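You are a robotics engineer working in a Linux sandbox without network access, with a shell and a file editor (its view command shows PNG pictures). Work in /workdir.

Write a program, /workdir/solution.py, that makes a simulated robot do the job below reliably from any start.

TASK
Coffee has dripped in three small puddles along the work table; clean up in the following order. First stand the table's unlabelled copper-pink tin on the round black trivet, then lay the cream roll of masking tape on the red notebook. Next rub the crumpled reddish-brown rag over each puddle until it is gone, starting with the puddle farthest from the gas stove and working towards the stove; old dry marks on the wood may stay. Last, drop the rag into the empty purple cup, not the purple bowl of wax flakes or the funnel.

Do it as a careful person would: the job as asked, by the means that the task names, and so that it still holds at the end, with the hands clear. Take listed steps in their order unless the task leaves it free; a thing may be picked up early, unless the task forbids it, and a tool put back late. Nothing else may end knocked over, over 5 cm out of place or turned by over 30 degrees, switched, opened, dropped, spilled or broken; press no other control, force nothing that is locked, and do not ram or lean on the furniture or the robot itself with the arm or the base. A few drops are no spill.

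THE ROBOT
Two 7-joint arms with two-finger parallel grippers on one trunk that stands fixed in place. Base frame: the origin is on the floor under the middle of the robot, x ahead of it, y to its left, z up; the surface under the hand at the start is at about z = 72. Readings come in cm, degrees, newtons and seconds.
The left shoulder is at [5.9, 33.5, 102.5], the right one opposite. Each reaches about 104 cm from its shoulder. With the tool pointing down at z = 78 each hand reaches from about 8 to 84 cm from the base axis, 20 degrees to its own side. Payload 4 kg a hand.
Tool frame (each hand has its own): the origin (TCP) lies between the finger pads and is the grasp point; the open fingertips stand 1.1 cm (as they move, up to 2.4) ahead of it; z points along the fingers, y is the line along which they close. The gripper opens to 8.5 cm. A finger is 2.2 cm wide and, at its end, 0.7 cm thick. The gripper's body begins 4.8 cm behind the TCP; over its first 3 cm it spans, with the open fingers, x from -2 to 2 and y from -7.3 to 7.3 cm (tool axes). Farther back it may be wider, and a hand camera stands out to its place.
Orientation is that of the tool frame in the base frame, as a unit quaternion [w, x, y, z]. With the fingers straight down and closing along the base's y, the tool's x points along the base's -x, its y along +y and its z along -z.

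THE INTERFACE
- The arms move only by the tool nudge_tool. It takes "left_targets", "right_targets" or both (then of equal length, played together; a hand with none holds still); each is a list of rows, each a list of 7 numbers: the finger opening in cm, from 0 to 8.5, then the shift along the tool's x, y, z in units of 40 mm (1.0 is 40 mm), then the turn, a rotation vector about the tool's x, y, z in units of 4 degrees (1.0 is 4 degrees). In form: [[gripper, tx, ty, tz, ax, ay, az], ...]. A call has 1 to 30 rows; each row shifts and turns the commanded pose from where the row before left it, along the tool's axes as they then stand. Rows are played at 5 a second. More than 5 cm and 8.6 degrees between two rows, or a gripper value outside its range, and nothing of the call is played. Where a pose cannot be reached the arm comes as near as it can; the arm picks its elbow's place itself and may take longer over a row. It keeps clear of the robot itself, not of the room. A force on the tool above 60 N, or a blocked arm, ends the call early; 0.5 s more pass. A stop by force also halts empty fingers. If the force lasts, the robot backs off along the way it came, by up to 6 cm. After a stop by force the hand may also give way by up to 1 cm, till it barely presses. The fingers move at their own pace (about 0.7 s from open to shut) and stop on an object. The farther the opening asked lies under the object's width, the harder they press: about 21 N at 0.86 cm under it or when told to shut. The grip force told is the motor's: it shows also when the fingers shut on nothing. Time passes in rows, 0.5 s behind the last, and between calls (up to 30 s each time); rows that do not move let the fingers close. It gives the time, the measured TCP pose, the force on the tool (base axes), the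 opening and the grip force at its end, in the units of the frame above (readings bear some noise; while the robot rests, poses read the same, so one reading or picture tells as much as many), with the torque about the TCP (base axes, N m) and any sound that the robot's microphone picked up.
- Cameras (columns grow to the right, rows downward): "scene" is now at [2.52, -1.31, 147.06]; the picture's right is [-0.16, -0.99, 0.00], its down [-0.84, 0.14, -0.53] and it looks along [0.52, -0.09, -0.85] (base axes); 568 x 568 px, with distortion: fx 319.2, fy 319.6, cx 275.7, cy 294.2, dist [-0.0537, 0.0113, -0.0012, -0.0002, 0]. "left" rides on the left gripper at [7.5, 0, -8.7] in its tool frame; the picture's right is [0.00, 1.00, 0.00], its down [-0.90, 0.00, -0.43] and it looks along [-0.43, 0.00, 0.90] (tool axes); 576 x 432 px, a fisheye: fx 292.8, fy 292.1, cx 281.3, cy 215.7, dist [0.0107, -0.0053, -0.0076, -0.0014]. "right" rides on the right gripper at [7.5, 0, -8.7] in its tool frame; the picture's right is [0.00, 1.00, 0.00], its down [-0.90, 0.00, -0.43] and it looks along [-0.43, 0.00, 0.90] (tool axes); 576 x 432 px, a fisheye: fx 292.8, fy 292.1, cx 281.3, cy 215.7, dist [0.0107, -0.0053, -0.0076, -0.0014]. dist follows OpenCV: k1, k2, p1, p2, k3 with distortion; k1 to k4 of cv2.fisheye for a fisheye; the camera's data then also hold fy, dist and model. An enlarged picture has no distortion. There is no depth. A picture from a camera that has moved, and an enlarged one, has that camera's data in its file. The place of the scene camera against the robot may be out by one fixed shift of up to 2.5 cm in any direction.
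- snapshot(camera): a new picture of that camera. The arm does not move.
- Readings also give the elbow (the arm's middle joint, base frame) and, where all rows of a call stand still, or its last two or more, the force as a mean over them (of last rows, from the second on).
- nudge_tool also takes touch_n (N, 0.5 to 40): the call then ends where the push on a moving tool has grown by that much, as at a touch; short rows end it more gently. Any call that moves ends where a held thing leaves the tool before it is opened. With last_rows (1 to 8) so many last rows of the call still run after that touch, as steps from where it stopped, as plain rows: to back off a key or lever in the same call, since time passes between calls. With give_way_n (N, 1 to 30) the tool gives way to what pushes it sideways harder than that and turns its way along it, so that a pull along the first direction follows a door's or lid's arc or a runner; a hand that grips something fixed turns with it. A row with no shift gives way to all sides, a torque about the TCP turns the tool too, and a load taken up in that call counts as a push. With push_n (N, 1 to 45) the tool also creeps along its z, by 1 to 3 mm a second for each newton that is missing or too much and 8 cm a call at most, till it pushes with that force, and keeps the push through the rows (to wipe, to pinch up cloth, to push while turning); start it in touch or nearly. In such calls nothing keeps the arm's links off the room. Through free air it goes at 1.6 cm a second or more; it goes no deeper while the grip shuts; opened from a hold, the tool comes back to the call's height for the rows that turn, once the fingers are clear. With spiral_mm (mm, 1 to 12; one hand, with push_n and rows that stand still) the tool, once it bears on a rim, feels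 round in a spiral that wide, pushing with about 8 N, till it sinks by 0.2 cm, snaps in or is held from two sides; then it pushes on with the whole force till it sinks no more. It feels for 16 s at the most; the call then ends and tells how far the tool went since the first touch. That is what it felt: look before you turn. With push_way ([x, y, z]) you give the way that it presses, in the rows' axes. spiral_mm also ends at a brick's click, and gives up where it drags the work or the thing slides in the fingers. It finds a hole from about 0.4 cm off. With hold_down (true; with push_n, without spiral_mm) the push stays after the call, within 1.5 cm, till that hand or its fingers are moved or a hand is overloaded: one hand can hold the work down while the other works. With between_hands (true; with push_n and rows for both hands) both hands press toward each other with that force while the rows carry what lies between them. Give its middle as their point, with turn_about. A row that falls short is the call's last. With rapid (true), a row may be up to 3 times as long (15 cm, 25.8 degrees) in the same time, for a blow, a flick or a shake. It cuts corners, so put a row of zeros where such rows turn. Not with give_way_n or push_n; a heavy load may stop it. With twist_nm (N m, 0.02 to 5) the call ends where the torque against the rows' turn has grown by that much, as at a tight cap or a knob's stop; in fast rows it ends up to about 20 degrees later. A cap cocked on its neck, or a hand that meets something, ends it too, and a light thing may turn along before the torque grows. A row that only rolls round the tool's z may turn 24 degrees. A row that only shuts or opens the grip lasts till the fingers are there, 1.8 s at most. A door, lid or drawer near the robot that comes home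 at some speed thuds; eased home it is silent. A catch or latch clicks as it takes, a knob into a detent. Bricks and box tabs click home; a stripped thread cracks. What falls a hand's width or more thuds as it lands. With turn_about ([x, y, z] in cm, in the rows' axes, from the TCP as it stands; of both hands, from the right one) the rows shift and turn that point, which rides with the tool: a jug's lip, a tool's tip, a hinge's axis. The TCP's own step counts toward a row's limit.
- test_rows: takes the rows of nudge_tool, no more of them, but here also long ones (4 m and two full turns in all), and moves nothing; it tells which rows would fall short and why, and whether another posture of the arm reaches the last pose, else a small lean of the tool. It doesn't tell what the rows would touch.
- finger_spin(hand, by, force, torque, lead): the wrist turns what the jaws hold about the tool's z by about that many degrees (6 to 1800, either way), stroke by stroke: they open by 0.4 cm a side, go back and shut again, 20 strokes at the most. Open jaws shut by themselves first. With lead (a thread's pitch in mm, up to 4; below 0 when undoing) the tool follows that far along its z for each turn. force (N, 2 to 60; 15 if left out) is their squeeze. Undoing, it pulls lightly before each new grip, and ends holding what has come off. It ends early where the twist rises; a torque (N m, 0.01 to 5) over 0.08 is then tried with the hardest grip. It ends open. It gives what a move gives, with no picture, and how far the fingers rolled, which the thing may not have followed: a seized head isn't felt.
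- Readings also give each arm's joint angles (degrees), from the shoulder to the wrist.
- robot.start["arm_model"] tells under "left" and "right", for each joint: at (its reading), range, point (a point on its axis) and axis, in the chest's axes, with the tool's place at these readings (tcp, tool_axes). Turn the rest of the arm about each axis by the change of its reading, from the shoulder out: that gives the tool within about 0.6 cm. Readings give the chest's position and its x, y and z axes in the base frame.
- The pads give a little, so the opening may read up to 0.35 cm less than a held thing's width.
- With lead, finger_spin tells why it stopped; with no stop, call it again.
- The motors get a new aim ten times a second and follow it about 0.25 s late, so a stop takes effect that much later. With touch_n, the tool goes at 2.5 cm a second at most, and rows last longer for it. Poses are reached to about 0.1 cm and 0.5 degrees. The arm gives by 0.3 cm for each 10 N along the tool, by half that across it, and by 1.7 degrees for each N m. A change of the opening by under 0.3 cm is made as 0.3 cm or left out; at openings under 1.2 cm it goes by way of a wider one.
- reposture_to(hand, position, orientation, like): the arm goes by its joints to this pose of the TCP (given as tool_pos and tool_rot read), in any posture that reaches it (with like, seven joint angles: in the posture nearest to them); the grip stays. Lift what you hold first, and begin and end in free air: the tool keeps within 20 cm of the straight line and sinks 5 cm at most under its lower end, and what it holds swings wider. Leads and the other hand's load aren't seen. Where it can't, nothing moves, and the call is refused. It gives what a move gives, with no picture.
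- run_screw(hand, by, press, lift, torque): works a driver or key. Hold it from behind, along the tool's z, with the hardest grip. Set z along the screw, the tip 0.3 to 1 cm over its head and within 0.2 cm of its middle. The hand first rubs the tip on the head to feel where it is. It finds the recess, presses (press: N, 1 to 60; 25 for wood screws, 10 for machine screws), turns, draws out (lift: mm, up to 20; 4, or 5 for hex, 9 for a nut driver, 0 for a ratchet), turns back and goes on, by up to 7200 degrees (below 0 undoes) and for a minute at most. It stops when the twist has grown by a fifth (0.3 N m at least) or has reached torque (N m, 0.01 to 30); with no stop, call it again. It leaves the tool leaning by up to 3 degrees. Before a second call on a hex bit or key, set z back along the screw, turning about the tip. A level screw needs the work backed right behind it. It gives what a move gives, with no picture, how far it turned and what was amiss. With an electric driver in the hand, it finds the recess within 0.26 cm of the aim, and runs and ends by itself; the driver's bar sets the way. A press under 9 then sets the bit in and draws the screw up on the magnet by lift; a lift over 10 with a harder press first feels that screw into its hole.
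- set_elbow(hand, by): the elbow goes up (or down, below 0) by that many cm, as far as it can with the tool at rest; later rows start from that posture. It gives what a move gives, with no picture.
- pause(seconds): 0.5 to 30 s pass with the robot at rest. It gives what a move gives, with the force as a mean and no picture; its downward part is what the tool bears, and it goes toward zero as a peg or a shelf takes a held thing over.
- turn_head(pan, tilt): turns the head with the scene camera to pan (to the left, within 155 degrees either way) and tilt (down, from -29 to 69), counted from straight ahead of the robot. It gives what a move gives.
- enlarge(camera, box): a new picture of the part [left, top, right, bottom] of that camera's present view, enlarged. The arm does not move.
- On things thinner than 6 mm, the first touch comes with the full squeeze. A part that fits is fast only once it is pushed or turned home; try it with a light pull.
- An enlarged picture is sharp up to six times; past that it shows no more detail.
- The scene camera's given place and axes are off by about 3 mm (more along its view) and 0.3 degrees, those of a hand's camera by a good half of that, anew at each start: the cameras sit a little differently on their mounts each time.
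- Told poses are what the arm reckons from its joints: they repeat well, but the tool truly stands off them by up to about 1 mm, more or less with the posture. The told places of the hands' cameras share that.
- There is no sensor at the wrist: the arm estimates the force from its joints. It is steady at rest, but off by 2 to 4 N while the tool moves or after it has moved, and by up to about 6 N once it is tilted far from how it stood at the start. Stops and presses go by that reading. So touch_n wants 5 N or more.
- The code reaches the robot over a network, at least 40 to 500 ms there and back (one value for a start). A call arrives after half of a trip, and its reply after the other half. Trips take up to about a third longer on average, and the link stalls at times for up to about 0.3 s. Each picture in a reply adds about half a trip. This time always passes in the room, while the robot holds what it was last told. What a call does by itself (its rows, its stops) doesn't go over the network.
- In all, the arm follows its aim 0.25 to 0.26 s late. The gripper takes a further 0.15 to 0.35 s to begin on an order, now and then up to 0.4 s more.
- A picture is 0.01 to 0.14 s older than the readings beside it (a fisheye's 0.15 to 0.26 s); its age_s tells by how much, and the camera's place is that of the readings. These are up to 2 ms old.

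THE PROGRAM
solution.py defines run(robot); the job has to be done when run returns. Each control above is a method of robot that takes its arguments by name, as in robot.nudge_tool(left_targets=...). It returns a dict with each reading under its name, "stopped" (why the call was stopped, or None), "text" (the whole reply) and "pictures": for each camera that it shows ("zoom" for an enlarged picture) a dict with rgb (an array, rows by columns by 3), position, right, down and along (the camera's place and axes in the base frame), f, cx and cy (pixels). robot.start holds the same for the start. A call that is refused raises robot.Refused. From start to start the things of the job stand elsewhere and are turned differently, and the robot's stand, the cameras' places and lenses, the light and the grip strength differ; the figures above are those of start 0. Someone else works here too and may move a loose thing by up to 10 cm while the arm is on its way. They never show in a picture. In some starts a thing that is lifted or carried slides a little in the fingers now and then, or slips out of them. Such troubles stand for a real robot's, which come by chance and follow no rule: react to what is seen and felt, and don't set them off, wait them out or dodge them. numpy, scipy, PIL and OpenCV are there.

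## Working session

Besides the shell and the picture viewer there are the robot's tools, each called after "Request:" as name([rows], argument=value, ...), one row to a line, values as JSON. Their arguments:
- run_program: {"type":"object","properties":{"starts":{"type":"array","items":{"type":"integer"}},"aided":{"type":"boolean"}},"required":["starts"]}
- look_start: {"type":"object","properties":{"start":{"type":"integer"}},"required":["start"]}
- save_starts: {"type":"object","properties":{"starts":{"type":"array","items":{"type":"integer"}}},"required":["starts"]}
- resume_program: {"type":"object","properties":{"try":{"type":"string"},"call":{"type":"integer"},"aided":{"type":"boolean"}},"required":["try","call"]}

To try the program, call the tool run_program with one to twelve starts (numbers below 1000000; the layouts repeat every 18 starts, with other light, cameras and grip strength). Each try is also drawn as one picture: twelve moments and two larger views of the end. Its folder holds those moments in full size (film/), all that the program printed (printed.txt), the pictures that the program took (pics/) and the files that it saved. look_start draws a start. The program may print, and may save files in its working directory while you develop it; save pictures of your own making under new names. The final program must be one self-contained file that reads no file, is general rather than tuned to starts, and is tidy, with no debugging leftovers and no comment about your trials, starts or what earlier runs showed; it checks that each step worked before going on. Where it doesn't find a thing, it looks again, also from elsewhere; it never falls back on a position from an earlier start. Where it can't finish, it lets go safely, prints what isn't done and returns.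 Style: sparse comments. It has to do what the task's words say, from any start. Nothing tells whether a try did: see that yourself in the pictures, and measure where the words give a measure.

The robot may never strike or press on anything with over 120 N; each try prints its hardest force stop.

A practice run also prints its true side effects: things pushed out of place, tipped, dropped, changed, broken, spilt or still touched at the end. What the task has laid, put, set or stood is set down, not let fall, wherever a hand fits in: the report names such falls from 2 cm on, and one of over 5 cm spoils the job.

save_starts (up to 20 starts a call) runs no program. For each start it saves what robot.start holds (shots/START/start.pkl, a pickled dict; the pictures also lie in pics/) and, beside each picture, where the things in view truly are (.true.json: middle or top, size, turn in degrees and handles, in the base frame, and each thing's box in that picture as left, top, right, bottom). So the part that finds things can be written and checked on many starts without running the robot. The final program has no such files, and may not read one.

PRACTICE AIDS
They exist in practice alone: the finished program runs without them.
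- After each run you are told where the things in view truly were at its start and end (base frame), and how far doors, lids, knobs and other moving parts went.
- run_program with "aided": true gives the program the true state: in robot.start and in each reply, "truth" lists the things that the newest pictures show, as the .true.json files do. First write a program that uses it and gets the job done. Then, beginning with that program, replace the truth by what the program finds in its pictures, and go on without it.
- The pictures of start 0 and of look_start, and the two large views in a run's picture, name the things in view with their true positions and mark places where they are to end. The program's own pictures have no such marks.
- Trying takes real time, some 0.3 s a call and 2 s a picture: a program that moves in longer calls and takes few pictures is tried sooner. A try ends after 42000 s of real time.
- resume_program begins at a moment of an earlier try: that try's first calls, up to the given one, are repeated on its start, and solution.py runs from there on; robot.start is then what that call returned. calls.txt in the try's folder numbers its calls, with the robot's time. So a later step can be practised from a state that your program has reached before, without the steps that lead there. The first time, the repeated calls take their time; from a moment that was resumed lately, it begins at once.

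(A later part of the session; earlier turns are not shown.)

View /workdir/dev/m0.png

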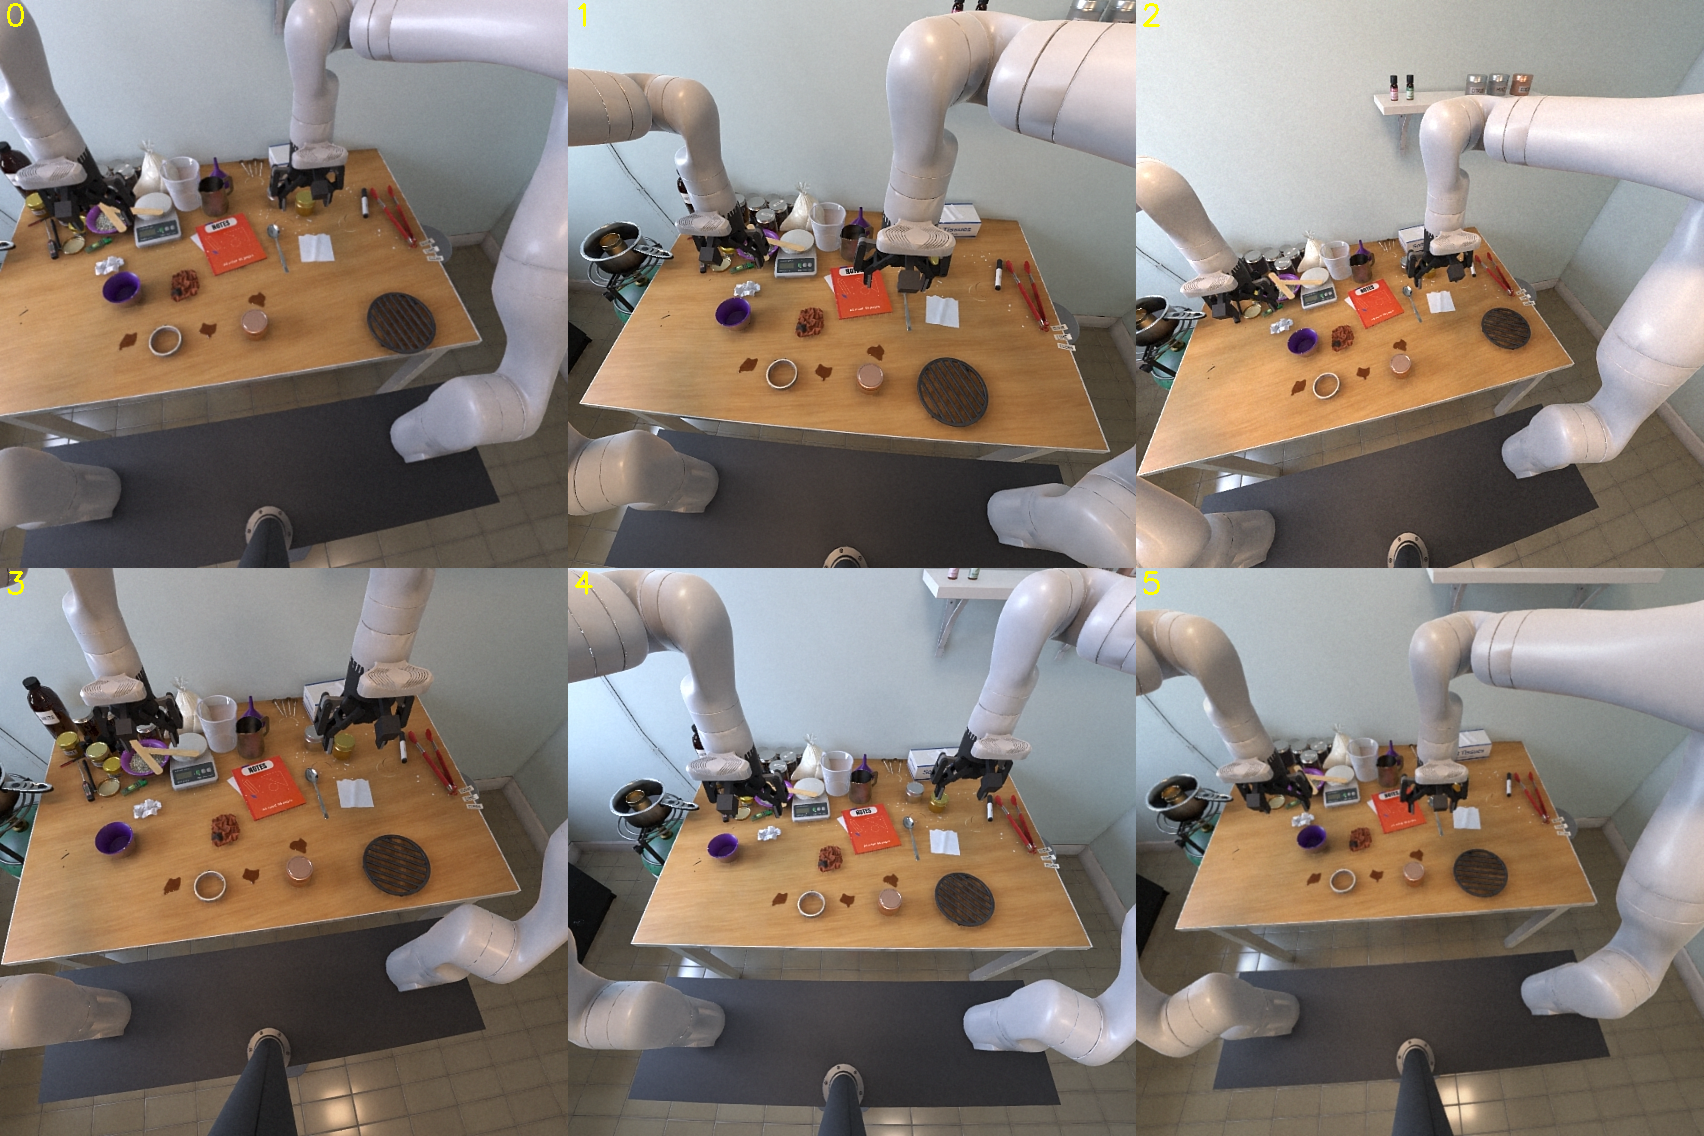

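View /workdir/dev/m1.png

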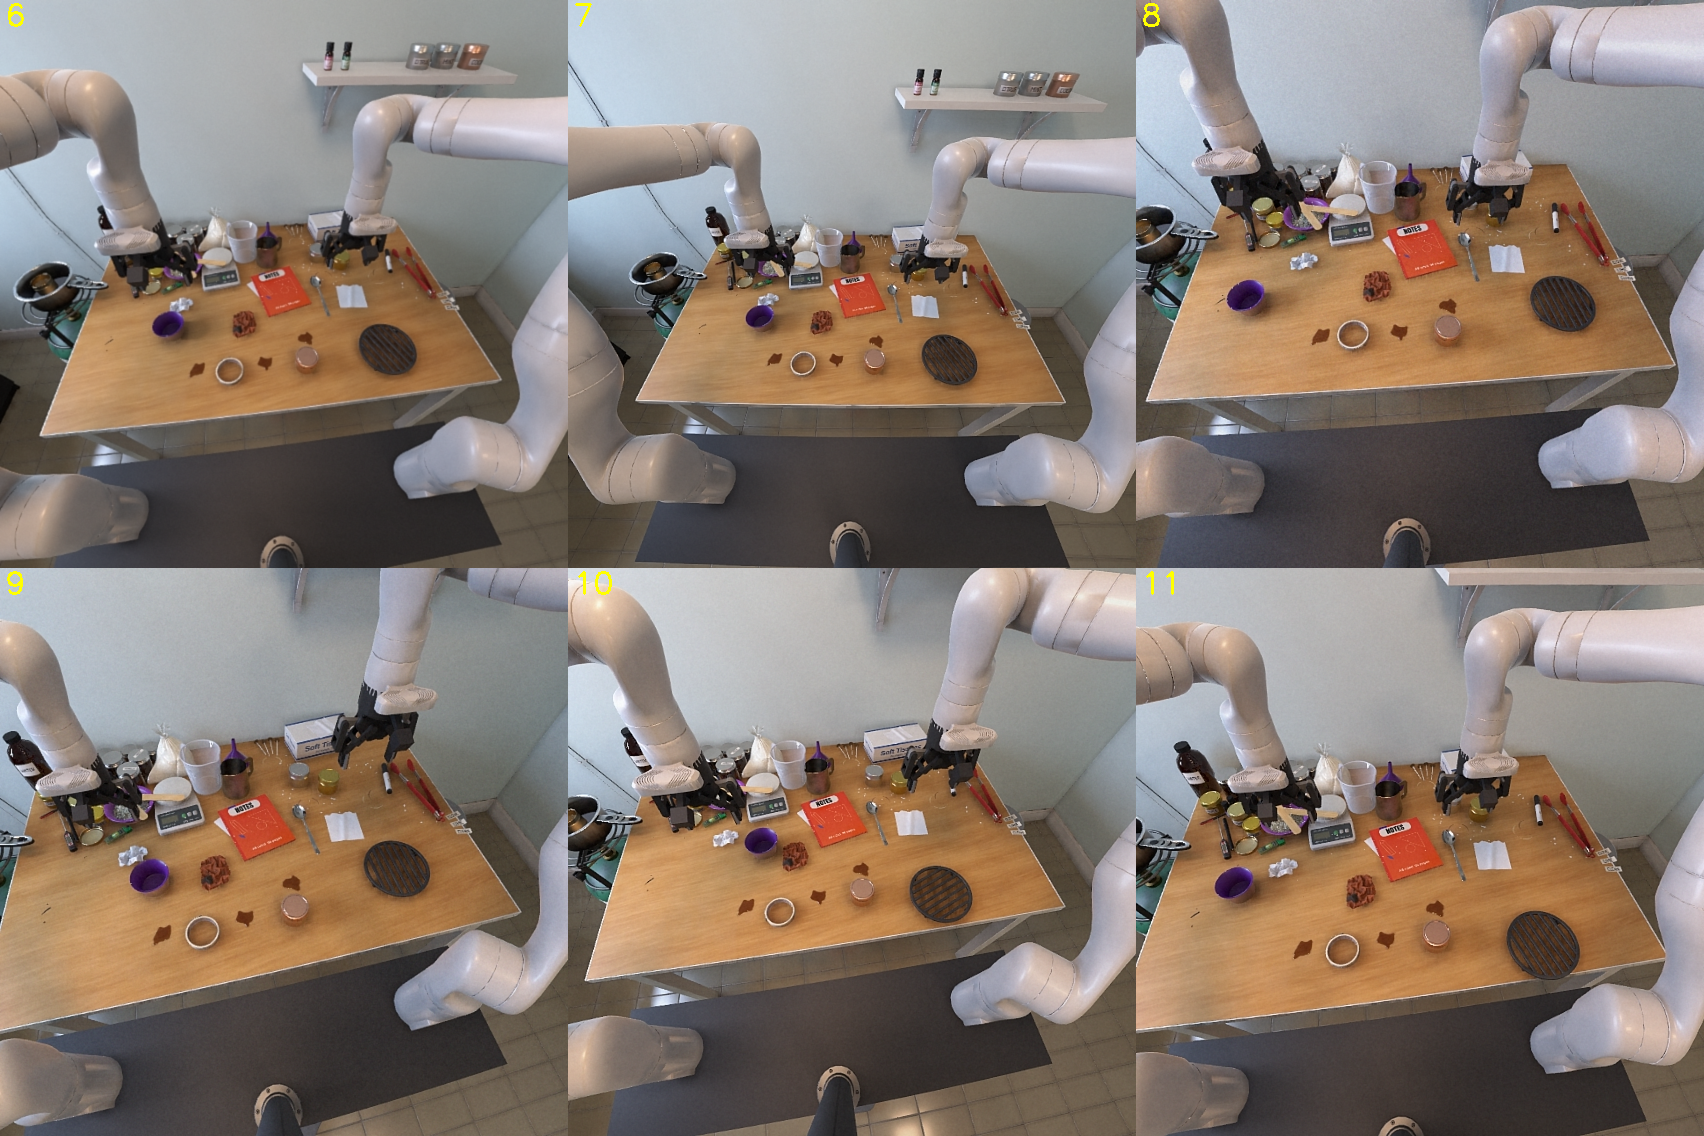

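View /workdir/dev/m2.png

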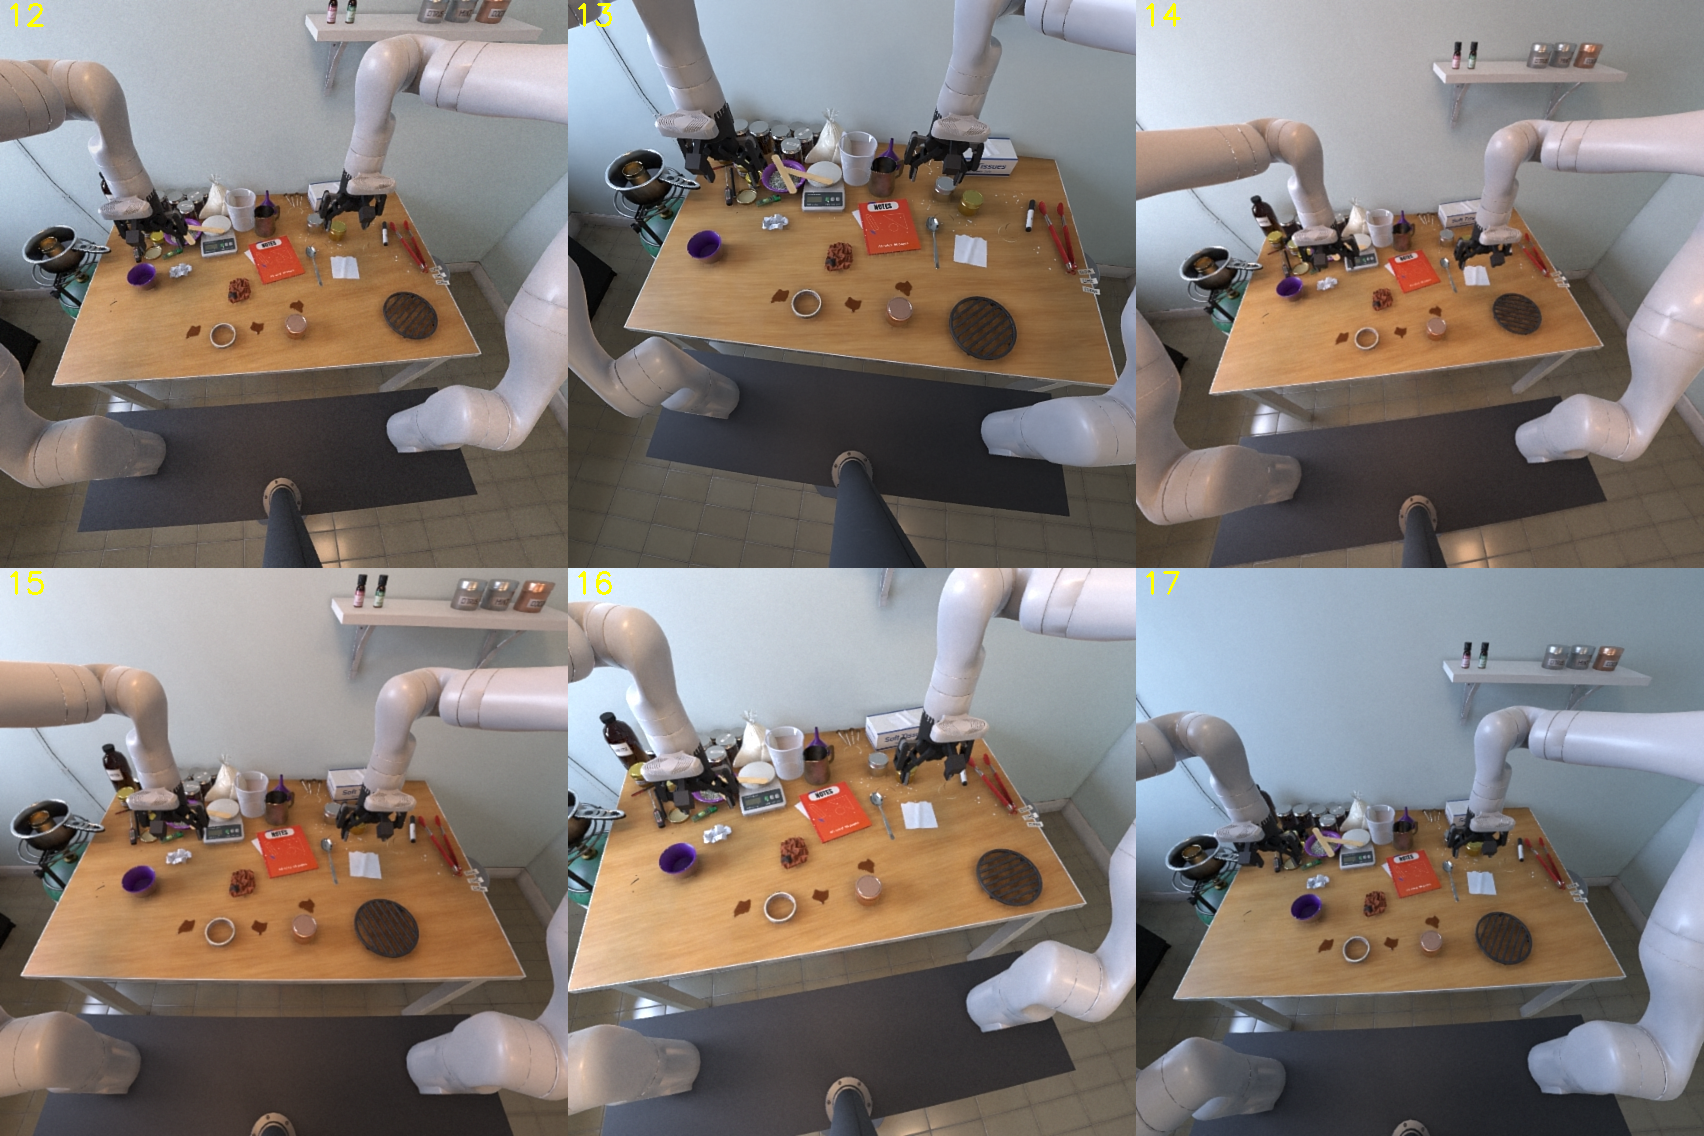

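```bash
cd /workdir; python3 -c "
import json,pickle
for i in range(18):
    d=pickle.load(open(f'shots/{i}/start.pkl','rb'))
    T={}
    for c in ['scene','left','right']:
        for t in json.load(open(f'shots/{i}/pics/000_{c}.true.json'))['things']:
            p=t.get('centre',t.get('top'))
            T[(t['name'],tuple(p))]=t
    print(i,d['left_tool_pos'],d['right_tool_pos'],d['head pan, tilt'],d['pictures']['scene']['position'],d['pictures']['scene']['f'],d['pictures']['left']['f'],d['pictures']['left']['rgb'].shape,d['left_tool_rot'],d['right_tool_rot'])
    for (n,p),t in T.items():
        if n in ('empty tin','trivet','masking tape roll','notebook','rag','plastic cup'): print('    ',n,p,t.get('size'),t.get('yaw'),t.get('foot_top_z',t.get('top_z')))
    print('   ',set(n for n,p in T))
"
```

```text
0 [49.27, 22.96, 104.68] [51.71, -16.76, 101.14] [-9.2, 58.0] [  2.52  -1.31 147.06] 319.2 292.8 (432, 576, 3) [0.0, 0.0, 1.0, 0.0] [0.0, 0.001, 1.0, 0.0]
     empty tin (38.0, -3.0, 74.7) [6.5, 6.5, 5.3] -90.0 [72.0, 77.3]
     trivet (33.6, -41.2, 73.8) [12.2, 12.2] -164.0 None
     masking tape roll (38.0, 20.0, 72.9) [8.1, 8.0, 1.8] -90.0 [72.0, 73.8]
     notebook (68.8, 1.0, 72.3) [16.5, 20.5, 0.6] -76.0 [72.0, 72.6]
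     rag (55.0, 15.1, 72.8) None None 73.9
     plastic cup (53.6, 30.9, 74.8) [10.0, 9.8, 5.6] 169.0 [72.0, 77.6]
     empty tin (79.5, -25.0, 74.7) [6.5, 6.5, 5.3] -50.0 [72.0, 77.3]
    {'tin lid', 'plastic cup', 'empty tin', 'spoon', 'notebook cover', 'scale power button', 'crumpled tissue', 'masking tape roll', 'strip of masking tape', 'scale tare button', 'rag', 'notebook', 'fresh tissue', 'trivet'}
1 [46.72, 27.76, 101.21] [37.29, -4.96, 109.06] [5.1, 53.3] [  3.23   0.78 147.74] 296.7 292.8 (432, 576, 3) [0.001, 0.0, 1.0, 0.0] [0.0, 0.0, 1.0, 0.0]
     empty tin (33.0, -3.0, 74.7) [6.5, 6.5, 5.3] -90.0 [72.0, 77.3]
     trivet (32.3, -24.5, 73.8) [12.2, 12.2] -152.0 None
     masking tape roll (33.0, 20.0, 72.9) [8.1, 8.0, 1.8] -90.0 [72.0, 73.8]
     notebook (63.8, 1.0, 72.3) [16.5, 20.5, 0.6] -76.0 [72.0, 72.6]
     rag (50.0, 15.1, 72.8) None None 73.9
     plastic cup (48.7, 37.0, 74.8) [10.0, 9.8, 5.6] -64.0 [72.0, 77.6]
     trivet (32.3, -24.5, 72.9) [18.0, 18.0, 1.8] -152.0 [72.0, 73.8]
    {'lighter', 'tin lid', 'wooden stick', 'plastic cup', 'empty tin', 'scale power button', 'crumpled tissue', 'scale light button', 'masking tape roll', 'strip of masking tape', 'scale tare button', 'paper tissue', 'rag', 'notebook', 'trivet'}
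2 [47.98, 25.51, 102.52] [41.91, -18.92, 108.11] [-13.8, 48.7] [  3.59  -2.26 148.49] 242.6 292.8 (432, 576, 3) [-0.001, -0.003, 1.0, -0.003] [0.0, 0.0, 1.0, 0.0]
     empty tin (38.0, -8.0, 74.7) [6.5, 6.5, 5.3] -90.0 [72.0, 77.3]
     trivet (44.1, -49.3, 73.8) [12.2, 12.2] 59.0 None
     masking tape roll (38.0, 16.0, 72.9) [8.1, 8.0, 1.8] 147.0 [72.0, 73.8]
     notebook (68.8, -4.0, 72.3) [16.5, 20.5, 0.6] -75.0 [72.0, 72.6]
     rag (55.0, 10.1, 72.8) None None 73.9
     plastic cup (53.7, 22.5, 74.8) [10.0, 9.8, 5.6] -45.0 [72.0, 77.6]
    {'lighter', 'tin lid', 'wooden stick', 'plastic cup', 'empty tin', 'scale power button', 'spoon', 'crumpled tissue', 'scale light button', 'masking tape roll', 'strip of masking tape', 'scale tare button', 'rag', 'notebook', 'fresh tissue', 'trivet'}
3 [52.18, 15.26, 103.35] [40.52, -21.75, 108.81] [-8.2, 63.6] [  1.67  -1.06 146.29] 310.1 292.8 (432, 576, 3) [0.0, 0.0, 1.0, 0.0] [0.0, 0.0, 1.0, 0.0]
     empty tin (33.0, -13.0, 74.7) [6.5, 6.5, 5.3] -90.0 [72.0, 77.3]
     trivet (32.2, -39.4, 73.8) [12.2, 12.2] -119.0 None
     masking tape roll (33.0, 10.0, 72.9) [8.1, 8.0, 1.8] -90.0 [72.0, 73.8]
     notebook (63.8, -9.0, 72.3) [16.5, 20.5, 0.6] -76.0 [72.0, 72.6]
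     rag (50.0, 5.1, 72.8) None None 73.9
     plastic cup (48.6, 34.0, 74.8) [10.0, 9.8, 5.6] 168.0 [72.0, 77.6]
    {'lighter', 'tin lid', 'wooden stick', 'plastic cup', 'empty tin', 'scale power button', 'crumpled tissue', 'scale light button', 'kitchen scale', 'masking tape roll', 'strip of masking tape', 'scale tare button', 'paper tissue', 'rag', 'notebook', 'trivet'}
4 [42.21, 18.21, 108.1] [48.42, -24.87, 107.51] [0.7, 56.4] [2.8400e+00 1.0000e-01 1.4728e+02] 272.1 292.8 (432, 576, 3) [0.0, 0.0, 1.0, 0.0] [0.0, 0.002, 1.0, -0.001]
     empty tin (38.0, -13.0, 74.7) [6.5, 6.5, 5.3] -90.0 [72.0, 77.3]
     trivet (40.2, -36.4, 73.8) [12.2, 12.2] -133.0 None
     masking tape roll (38.0, 10.0, 72.9) [8.1, 8.0, 1.8] -90.0 [72.0, 73.8]
     notebook (68.8, -9.0, 72.3) [16.5, 20.5, 0.6] -76.0 [72.0, 72.6]
     rag (55.0, 5.1, 72.8) None None 73.9
     plastic cup (56.6, 40.2, 74.8) [10.0, 9.8, 5.6] 56.0 [72.0, 77.6]
     trivet (40.2, -36.4, 72.9) [18.0, 18.0, 1.8] -133.0 [72.0, 73.8]
    {'fresh tissue', 'tin lid', 'plastic cup', 'empty tin', 'notebook cover', 'crumpled tissue', 'masking tape roll', 'strip of masking tape', 'rag', 'notebook', 'spoon', 'trivet'}
5 [47.38, 26.64, 103.53] [45.41, -7.26, 102.7] [-3.9, 59.0] [  2.45  -0.55 146.9 ] 258.7 292.8 (432, 576, 3) [0.0, 0.0, 1.0, 0.0] [0.0, 0.0, 1.0, 0.0]
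     empty tin (43.0, -3.0, 74.7) [6.5, 6.5, 5.3] -90.0 [72.0, 77.3]
     trivet (43.3, -25.1, 73.8) [12.2, 12.2] -101.0 None
     masking tape roll (43.0, 20.0, 72.9) [8.1, 8.0, 1.8] -90.0 [72.0, 73.8]
     notebook (73.8, 1.0, 72.3) [16.5, 20.5, 0.6] -76.0 [72.0, 72.6]
     rag (60.0, 15.1, 72.8) None None 73.9
     plastic cup (58.5, 30.9, 74.8) [10.0, 9.8, 5.6] 66.0 [72.0, 77.6]
     trivet (43.3, -25.1, 72.9) [18.0, 18.0, 1.8] -101.0 [72.0, 73.8]
    {'fresh tissue', 'tin lid', 'plastic cup', 'empty tin', 'notebook cover', 'crumpled tissue', 'masking tape roll', 'strip of masking tape', 'rag', 'notebook', 'spoon', 'trivet'}
6 [42.15, 18.25, 108.85] [49.11, -23.28, 103.28] [-6.6, 50.1] [  3.63  -1.06 148.25] 269.1 292.8 (432, 576, 3) [-0.001, 0.001, 1.0, 0.0] [0.0, 0.0, 1.0, 0.0]
     empty tin (38.0, -13.0, 74.7) [6.5, 6.5, 5.3] -90.0 [72.0, 77.3]
     trivet (39.7, -39.6, 73.8) [12.2, 12.2] -156.0 None
     masking tape roll (38.0, 10.0, 72.9) [8.1, 8.0, 1.8] -90.0 [72.0, 73.8]
     notebook (68.8, -9.0, 72.3) [16.5, 20.5, 0.6] -76.0 [72.0, 72.6]
     rag (55.0, 5.1, 72.8) None None 73.9
     plastic cup (54.5, 29.2, 74.8) [10.0, 9.8, 5.6] -39.0 [72.0, 77.6]
     trivet (39.7, -39.6, 72.9) [18.0, 18.0, 1.8] -156.0 [72.0, 73.8]
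     empty tin (79.5, -35.0, 74.7) [6.5, 6.5, 5.3] -50.0 [72.0, 77.3]
    {'fresh tissue', 'tin lid', 'plastic cup', 'empty tin', 'notebook cover', 'crumpled tissue', 'masking tape roll', 'strip of masking tape', 'paper tissue', 'rag', 'notebook', 'spoon', 'trivet'}
7 [49.9, 21.42, 103.03] [50.31, -20.55, 100.17] [0.4, 49.0] [3.8200e+00 6.0000e-02 1.4844e+02] 248.4 292.8 (432, 576, 3) [-0.001, 0.001, 1.0, 0.0] [0.001, 0.001, 1.0, 0.0]
     empty tin (38.0, -8.0, 74.7) [6.5, 6.5, 5.3] -90.0 [72.0, 77.3]
     trivet (39.8, -33.2, 73.8) [12.2, 12.2] -154.0 None
     masking tape roll (38.0, 15.0, 72.9) [8.1, 8.0, 1.8] -90.0 [72.0, 73.8]
     notebook (68.8, -4.0, 72.3) [16.5, 20.5, 0.6] -76.0 [72.0, 72.6]
     rag (55.0, 10.1, 72.8) None None 73.9
     plastic cup (54.2, 32.0, 74.8) [10.0, 9.8, 5.6] -136.0 [72.0, 77.6]
     trivet (39.8, -33.2, 72.9) [18.0, 18.0, 1.8] -154.0 [72.0, 73.8]
    {'tin lid', 'plastic cup', 'empty tin', 'spoon', 'notebook cover', 'scale power button', 'crumpled tissue', 'masking tape roll', 'strip of masking tape', 'scale tare button', 'rag', 'notebook', 'fresh tissue', 'trivet'}
8 [49.57, 22.16, 106.16] [50.91, -19.13, 101.12] [-3.9, 57.0] [  2.75  -0.57 147.2 ] 316.0 292.8 (432, 576, 3) [0.0, 0.0, 1.0, 0.0] [0.0, 0.002, 1.0, -0.001]
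     empty tin (38.0, -13.0, 74.7) [6.5, 6.5, 5.3] -90.0 [72.0, 77.3]
     trivet (45.2, -46.7, 73.8) [12.2, 12.2] 8.0 None
     masking tape roll (39.4, 11.3, 72.9) [8.1, 8.0, 1.8] 90.0 [72.0, 73.8]
     notebook (68.8, -9.0, 72.3) [16.5, 20.5, 0.6] -75.0 [72.0, 72.6]
     rag (55.0, 5.1, 72.8) None None 73.9
     plastic cup (51.0, 40.1, 74.8) [10.0, 9.8, 5.6] -16.0 [72.0, 77.6]
     trivet (45.2, -46.7, 72.9) [18.0, 18.0, 1.8] 8.0 [72.0, 73.8]
    {'fresh tissue', 'tin lid', 'plastic cup', 'empty tin', 'notebook cover', 'crumpled tissue', 'masking tape roll', 'strip of masking tape', 'paper tissue', 'rag', 'notebook', 'spoon', 'trivet'}
9 [49.85, 21.63, 99.38] [45.98, -28.91, 107.69] [-12.7, 56.9] [  2.57  -1.84 147.21] 323.9 292.8 (432, 576, 3) [0.0, 0.001, 1.0, 0.0] [0.0, 0.0, 1.0, 0.0]
     empty tin (33.0, -13.0, 74.7) [6.5, 6.5, 5.3] -90.0 [72.0, 77.3]
     trivet (39.8, -43.8, 73.8) [12.2, 12.2] -179.0 None
     masking tape roll (33.0, 10.0, 72.9) [8.1, 8.0, 1.8] -90.0 [72.0, 73.8]
     notebook (63.8, -9.0, 72.3) [16.5, 20.5, 0.6] -76.0 [72.0, 72.6]
     rag (50.0, 5.1, 72.8) None None 73.9
     plastic cup (49.6, 21.3, 74.8) [10.0, 9.8, 5.6] -115.0 [72.0, 77.6]
     trivet (39.8, -43.8, 72.9) [18.0, 18.0, 1.8] -179.0 [72.0, 73.8]
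    {'lighter', 'wooden stick', 'tin lid', 'plastic cup', 'empty tin', 'scale power button', 'crumpled tissue', 'scale light button', 'masking tape roll', 'strip of masking tape', 'scale tare button', 'rag', 'notebook', 'trivet'}
10 [42.82, 16.82, 105.77] [46.35, -28.5, 105.08] [-8.9, 57.5] [  2.59  -1.28 147.13] 286.6 292.8 (432, 576, 3) [0.0, 0.0, 1.0, 0.0] [0.001, 0.001, 1.0, 0.001]
     empty tin (38.0, -13.0, 74.7) [6.5, 6.5, 5.3] -90.0 [72.0, 77.3]
     trivet (35.0, -35.7, 73.8) [12.2, 12.2] -69.0 None
     masking tape roll (36.4, 10.3, 72.9) [8.1, 8.0, 1.8] -12.0 [72.0, 73.8]
     notebook (68.8, -9.0, 72.3) [16.5, 20.5, 0.6] -76.0 [72.0, 72.6]
     rag (55.0, 5.1, 72.8) None None 73.9
     plastic cup (59.0, 14.5, 74.8) [10.0, 9.8, 5.6] -178.0 [72.0, 77.6]
     trivet (35.0, -35.7, 72.9) [18.0, 18.0, 1.8] -69.0 [72.0, 73.8]
    {'tin lid', 'plastic cup', 'empty tin', 'spoon', 'notebook cover', 'crumpled tissue', 'masking tape roll', 'strip of masking tape', 'rag', 'notebook', 'fresh tissue', 'trivet'}
11 [51.82, 16.23, 100.5] [50.03, -21.33, 100.97] [-7.4, 53.8] [  3.14  -1.13 147.68] 316.8 292.8 (432, 576, 3) [0.001, 0.001, 1.0, 0.0] [0.0, 0.001, 1.0, 0.0]
     empty tin (33.0, -13.0, 74.7) [6.5, 6.5, 5.3] -90.0 [72.0, 77.3]
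     trivet (28.2, -39.5, 73.8) [12.2, 12.2] -164.0 None
     masking tape roll (33.0, 10.0, 72.9) [8.1, 8.0, 1.8] -90.0 [72.0, 73.8]
     notebook (63.8, -9.0, 72.3) [16.5, 20.5, 0.6] -76.0 [72.0, 72.6]
     rag (50.0, 5.1, 72.8) None None 73.9
     plastic cup (53.8, 38.3, 74.8) [10.0, 9.8, 5.6] -89.0 [72.0, 77.6]
    {'fresh tissue', 'tin lid', 'wooden stick', 'plastic cup', 'empty tin', 'scale power button', 'notebook cover', 'crumpled tissue', 'scale light button', 'masking tape roll', 'strip of masking tape', 'scale tare button', 'rag', 'notebook', 'spoon', 'trivet'}
12 [48.27, 24.96, 103.79] [50.43, -20.26, 104.79] [-4.4, 57.1] [  2.72  -0.64 147.18] 255.4 292.8 (432, 576, 3) [0.0, 0.001, 1.0, 0.0] [0.0, 0.001, 1.0, 0.0]
     empty tin (38.0, -8.0, 74.7) [6.5, 6.5, 5.3] -90.0 [72.0, 77.3]
     trivet (40.2, -47.2, 73.8) [12.2, 12.2] 128.0 None
     masking tape roll (37.5, 15.1, 72.9) [8.1, 8.0, 1.8] -76.0 [72.0, 73.8]
     notebook (68.8, -4.0, 72.3) [16.5, 20.5, 0.6] -76.0 [72.0, 72.6]
     rag (55.0, 10.1, 72.8) None None 73.9
     plastic cup (61.1, 44.3, 74.8) [10.0, 9.8, 5.6] 103.0 [72.0, 77.6]
    {'fresh tissue', 'tin lid', 'plastic cup', 'empty tin', 'scale power button', 'notebook cover', 'crumpled tissue', 'scale light button', 'masking tape roll', 'strip of masking tape', 'scale tare button', 'rag', 'notebook', 'spoon', 'trivet'}
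13 [44.91, 30.62, 105.24] [53.33, -10.73, 102.28] [7.1, 63.9] [  1.65   0.91 146.26] 294.1 292.8 (432, 576, 3) [0.001, -0.001, 1.0, 0.0] [0.001, 0.001, 1.0, -0.001]
     empty tin (33.0, -8.0, 74.7) [6.5, 6.5, 5.3] -90.0 [72.0, 77.3]
     trivet (32.1, -31.0, 73.8) [12.2, 12.2] 131.0 None
     masking tape roll (33.2, 17.0, 72.9) [8.1, 8.0, 1.8] -92.0 [72.0, 73.8]
     notebook (63.8, -4.0, 72.3) [16.5, 20.5, 0.6] -76.0 [72.0, 72.6]
     rag (50.0, 10.1, 72.8) None None 73.9
     plastic cup (46.5, 49.5, 74.8) [10.0, 9.8, 5.6] -96.0 [72.0, 77.6]
     empty tin (79.5, -21.5, 74.7) [6.5, 6.5, 5.3] -90.0 [72.0, 77.3]
    {'steel pitcher', 'fresh tissue', 'tin lid', 'plastic cup', 'empty tin', 'notebook cover', 'crumpled tissue', 'masking tape roll', 'paper tissue', 'rag', 'notebook', 'spoon', 'trivet'}
14 [52.04, 15.54, 100.97] [48.72, -24.09, 99.75] [-6.6, 53.2] [  3.23  -1.02 147.77] 239.4 292.8 (432, 576, 3) [0.0, 0.001, 1.0, 0.0] [0.001, 0.001, 1.0, 0.0]
     empty tin (43.0, -13.0, 74.7) [6.5, 6.5, 5.3] -90.0 [72.0, 77.3]
     trivet (46.8, -44.6, 73.8) [12.2, 12.2] -111.0 None
     masking tape roll (43.3, 11.2, 72.9) [8.1, 8.0, 1.8] 123.0 [72.0, 73.8]
     notebook (73.8, -9.0, 72.3) [16.5, 20.5, 0.6] -76.0 [72.0, 72.6]
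     rag (60.0, 5.1, 72.8) None None 73.9
     plastic cup (66.8, 40.3, 74.8) [10.0, 9.8, 5.6] -168.0 [72.0, 77.6]
     trivet (46.8, -44.6, 72.9) [18.0, 18.0, 1.8] -111.0 [72.0, 73.8]
    {'tin lid', 'plastic cup', 'empty tin', 'spoon', 'scale power button', 'notebook cover', 'crumpled tissue', 'scale light button', 'masking tape roll', 'strip of masking tape', 'scale tare button', 'rag', 'notebook', 'fresh tissue', 'trivet'}
15 [49.73, 21.87, 99.53] [50.09, -21.13, 98.97] [-0.1, 51.2] [ 3.5500e+00 -1.0000e-02  1.4809e+02] 293.9 292.8 (432, 576, 3) [0.001, 0.0, 1.0, 0.0] [0.001, 0.001, 1.0, 0.0]
     empty tin (38.0, -8.0, 74.7) [6.5, 6.5, 5.3] -90.0 [72.0, 77.3]
     trivet (39.5, -31.5, 73.8) [12.2, 12.2] 21.0 None
     masking tape roll (38.0, 15.0, 72.9) [8.1, 8.0, 1.8] -90.0 [72.0, 73.8]
     notebook (68.8, -4.0, 72.3) [16.5, 20.5, 0.6] -76.0 [72.0, 72.6]
     rag (55.0, 10.1, 72.8) None None 73.9
     plastic cup (53.0, 40.8, 74.8) [10.0, 9.8, 5.6] -104.0 [72.0, 77.6]
     trivet (39.5, -31.5, 72.9) [18.0, 18.0, 1.8] 21.0 [72.0, 73.8]
    {'tin lid', 'plastic cup', 'empty tin', 'spoon', 'scale power button', 'notebook cover', 'crumpled tissue', 'scale light button', 'masking tape roll', 'strip of masking tape', 'scale tare button', 'rag', 'notebook', 'fresh tissue', 'trivet'}
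16 [50.74, 19.66, 99.88] [47.99, -25.54, 103.06] [-9.5, 58.1] [  2.5   -1.36 147.05] 315.4 292.8 (432, 576, 3) [0.0, -0.001, 1.0, 0.0] [0.001, 0.0, 1.0, 0.001]
     empty tin (38.0, -13.0, 74.7) [6.5, 6.5, 5.3] -90.0 [72.0, 77.3]
     trivet (36.4, -52.7, 73.8) [12.2, 12.2] 102.0 None
     masking tape roll (38.0, 10.0, 72.9) [8.1, 8.0, 1.8] -90.0 [72.0, 73.8]
     notebook (68.8, -9.0, 72.3) [16.5, 20.5, 0.6] -76.0 [72.0, 72.6]
     rag (55.0, 5.1, 72.8) None None 73.9
     plastic cup (55.2, 36.1, 74.8) [10.0, 9.8, 5.6] -11.0 [72.0, 77.6]
    {'lighter', 'tin lid', 'wooden stick', 'plastic cup', 'empty tin', 'spoon', 'scale power button', 'crumpled tissue', 'scale light button', 'masking tape roll', 'strip of masking tape', 'scale tare button', 'rag', 'notebook', 'fresh tissue', 'trivet'}
17 [49.08, 31.32, 102.08] [50.93, -19.0, 101.1] [-2.9, 48.3] [  3.9   -0.48 148.55] 253.8 292.8 (432, 576, 3) [0.0, -0.001, 1.0, 0.0] [-0.001, 0.001, 1.0, 0.0]
     empty tin (38.0, -8.0, 74.7) [6.5, 6.5, 5.3] -90.0 [72.0, 77.3]
     trivet (39.9, -31.8, 73.8) [12.2, 12.2] -33.0 None
     masking tape roll (38.0, 15.0, 72.9) [8.1, 8.0, 1.8] -90.0 [72.0, 73.8]
     notebook (68.8, -4.0, 72.3) [16.5, 20.5, 0.6] -75.0 [72.0, 72.6]
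     rag (55.0, 10.1, 72.8) None None 73.9
     plastic cup (51.6, 32.3, 74.8) [10.0, 9.8, 5.6] 96.0 [72.0, 77.6]
     trivet (39.9, -31.8, 72.9) [18.0, 18.0, 1.8] -33.0 [72.0, 73.8]
     empty tin (79.5, -30.0, 74.7) [6.5, 6.5, 5.3] -50.0 [72.0, 77.3]
    {'fresh tissue', 'lighter', 'tin lid', 'plastic cup', 'empty tin', 'notebook cover', 'crumpled tissue', 'masking tape roll', 'strip of masking tape', 'rag', 'notebook', 'spoon', 'trivet'}
```

Request:
look_start(start=10)

```text
time: 0.0
left_tool_pos: [42.82, 16.82, 105.77]
left_tool_rot: [0.0, 0.0, 1.0, 0.0]
left_wrist_force: [0.0, 0.0, 0.0]
left_ft_torque: [0.0, 0.0, 0.0]
left_gripper_width: 8.52
left_grasp_force: 0.0
left_joint angles: [-4.2, 16.6, -37.1, 88.4, 10.1, 78.4, 146.2]
left_elbow: [17.59, 34.5, 142.91]
right_tool_pos: [46.35, -28.5, 105.08]
right_tool_rot: [0.001, 0.001, 1.0, 0.001]
right_wrist_force: [0.0, 0.0, 0.0]
right_ft_torque: [0.0, 0.0, 0.0]
right_gripper_width: 8.52
right_grasp_force: 0.0
right_joint angles: [-41.8, 35.7, -83.2, 88.2, 35.4, 87.4, 138.3]
right_elbow: [23.22, -49.79, 137.01]
chest position: [-0.01, 0.0, 102.47]
chest axes: [[1.0, -0.0002, 0.0], [0.0002, 1.0, 0.0], [0.0, 0.0, 1.0]]
head pan, tilt: [-8.9, 57.5]
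pictures: runs/002_start10/pics/000_scene.png, runs/002_start10/pics/000_right.png, runs/002_start10/pics/000_left.png
```

```bash
cd /workdir; python3 -c "
import cv2,numpy as np
for c in ['left','right']:
  for g in range(2):
    ims=[cv2.imread(f'shots/{i}/pics/000_{c}.png') for i in range(g*9,g*9+9)]
    for k,i in enumerate(ims): cv2.putText(i,str(g*9+k),(5,25),0,1,(0,255,255),2)
    cv2.imwrite(f'dev/{c}{g}.png',np.vstack([np.hstack(ims[:3]),np.hstack(ims[3:6]),np.hstack(ims[6:])]))
"
```

```text
(no output)
```

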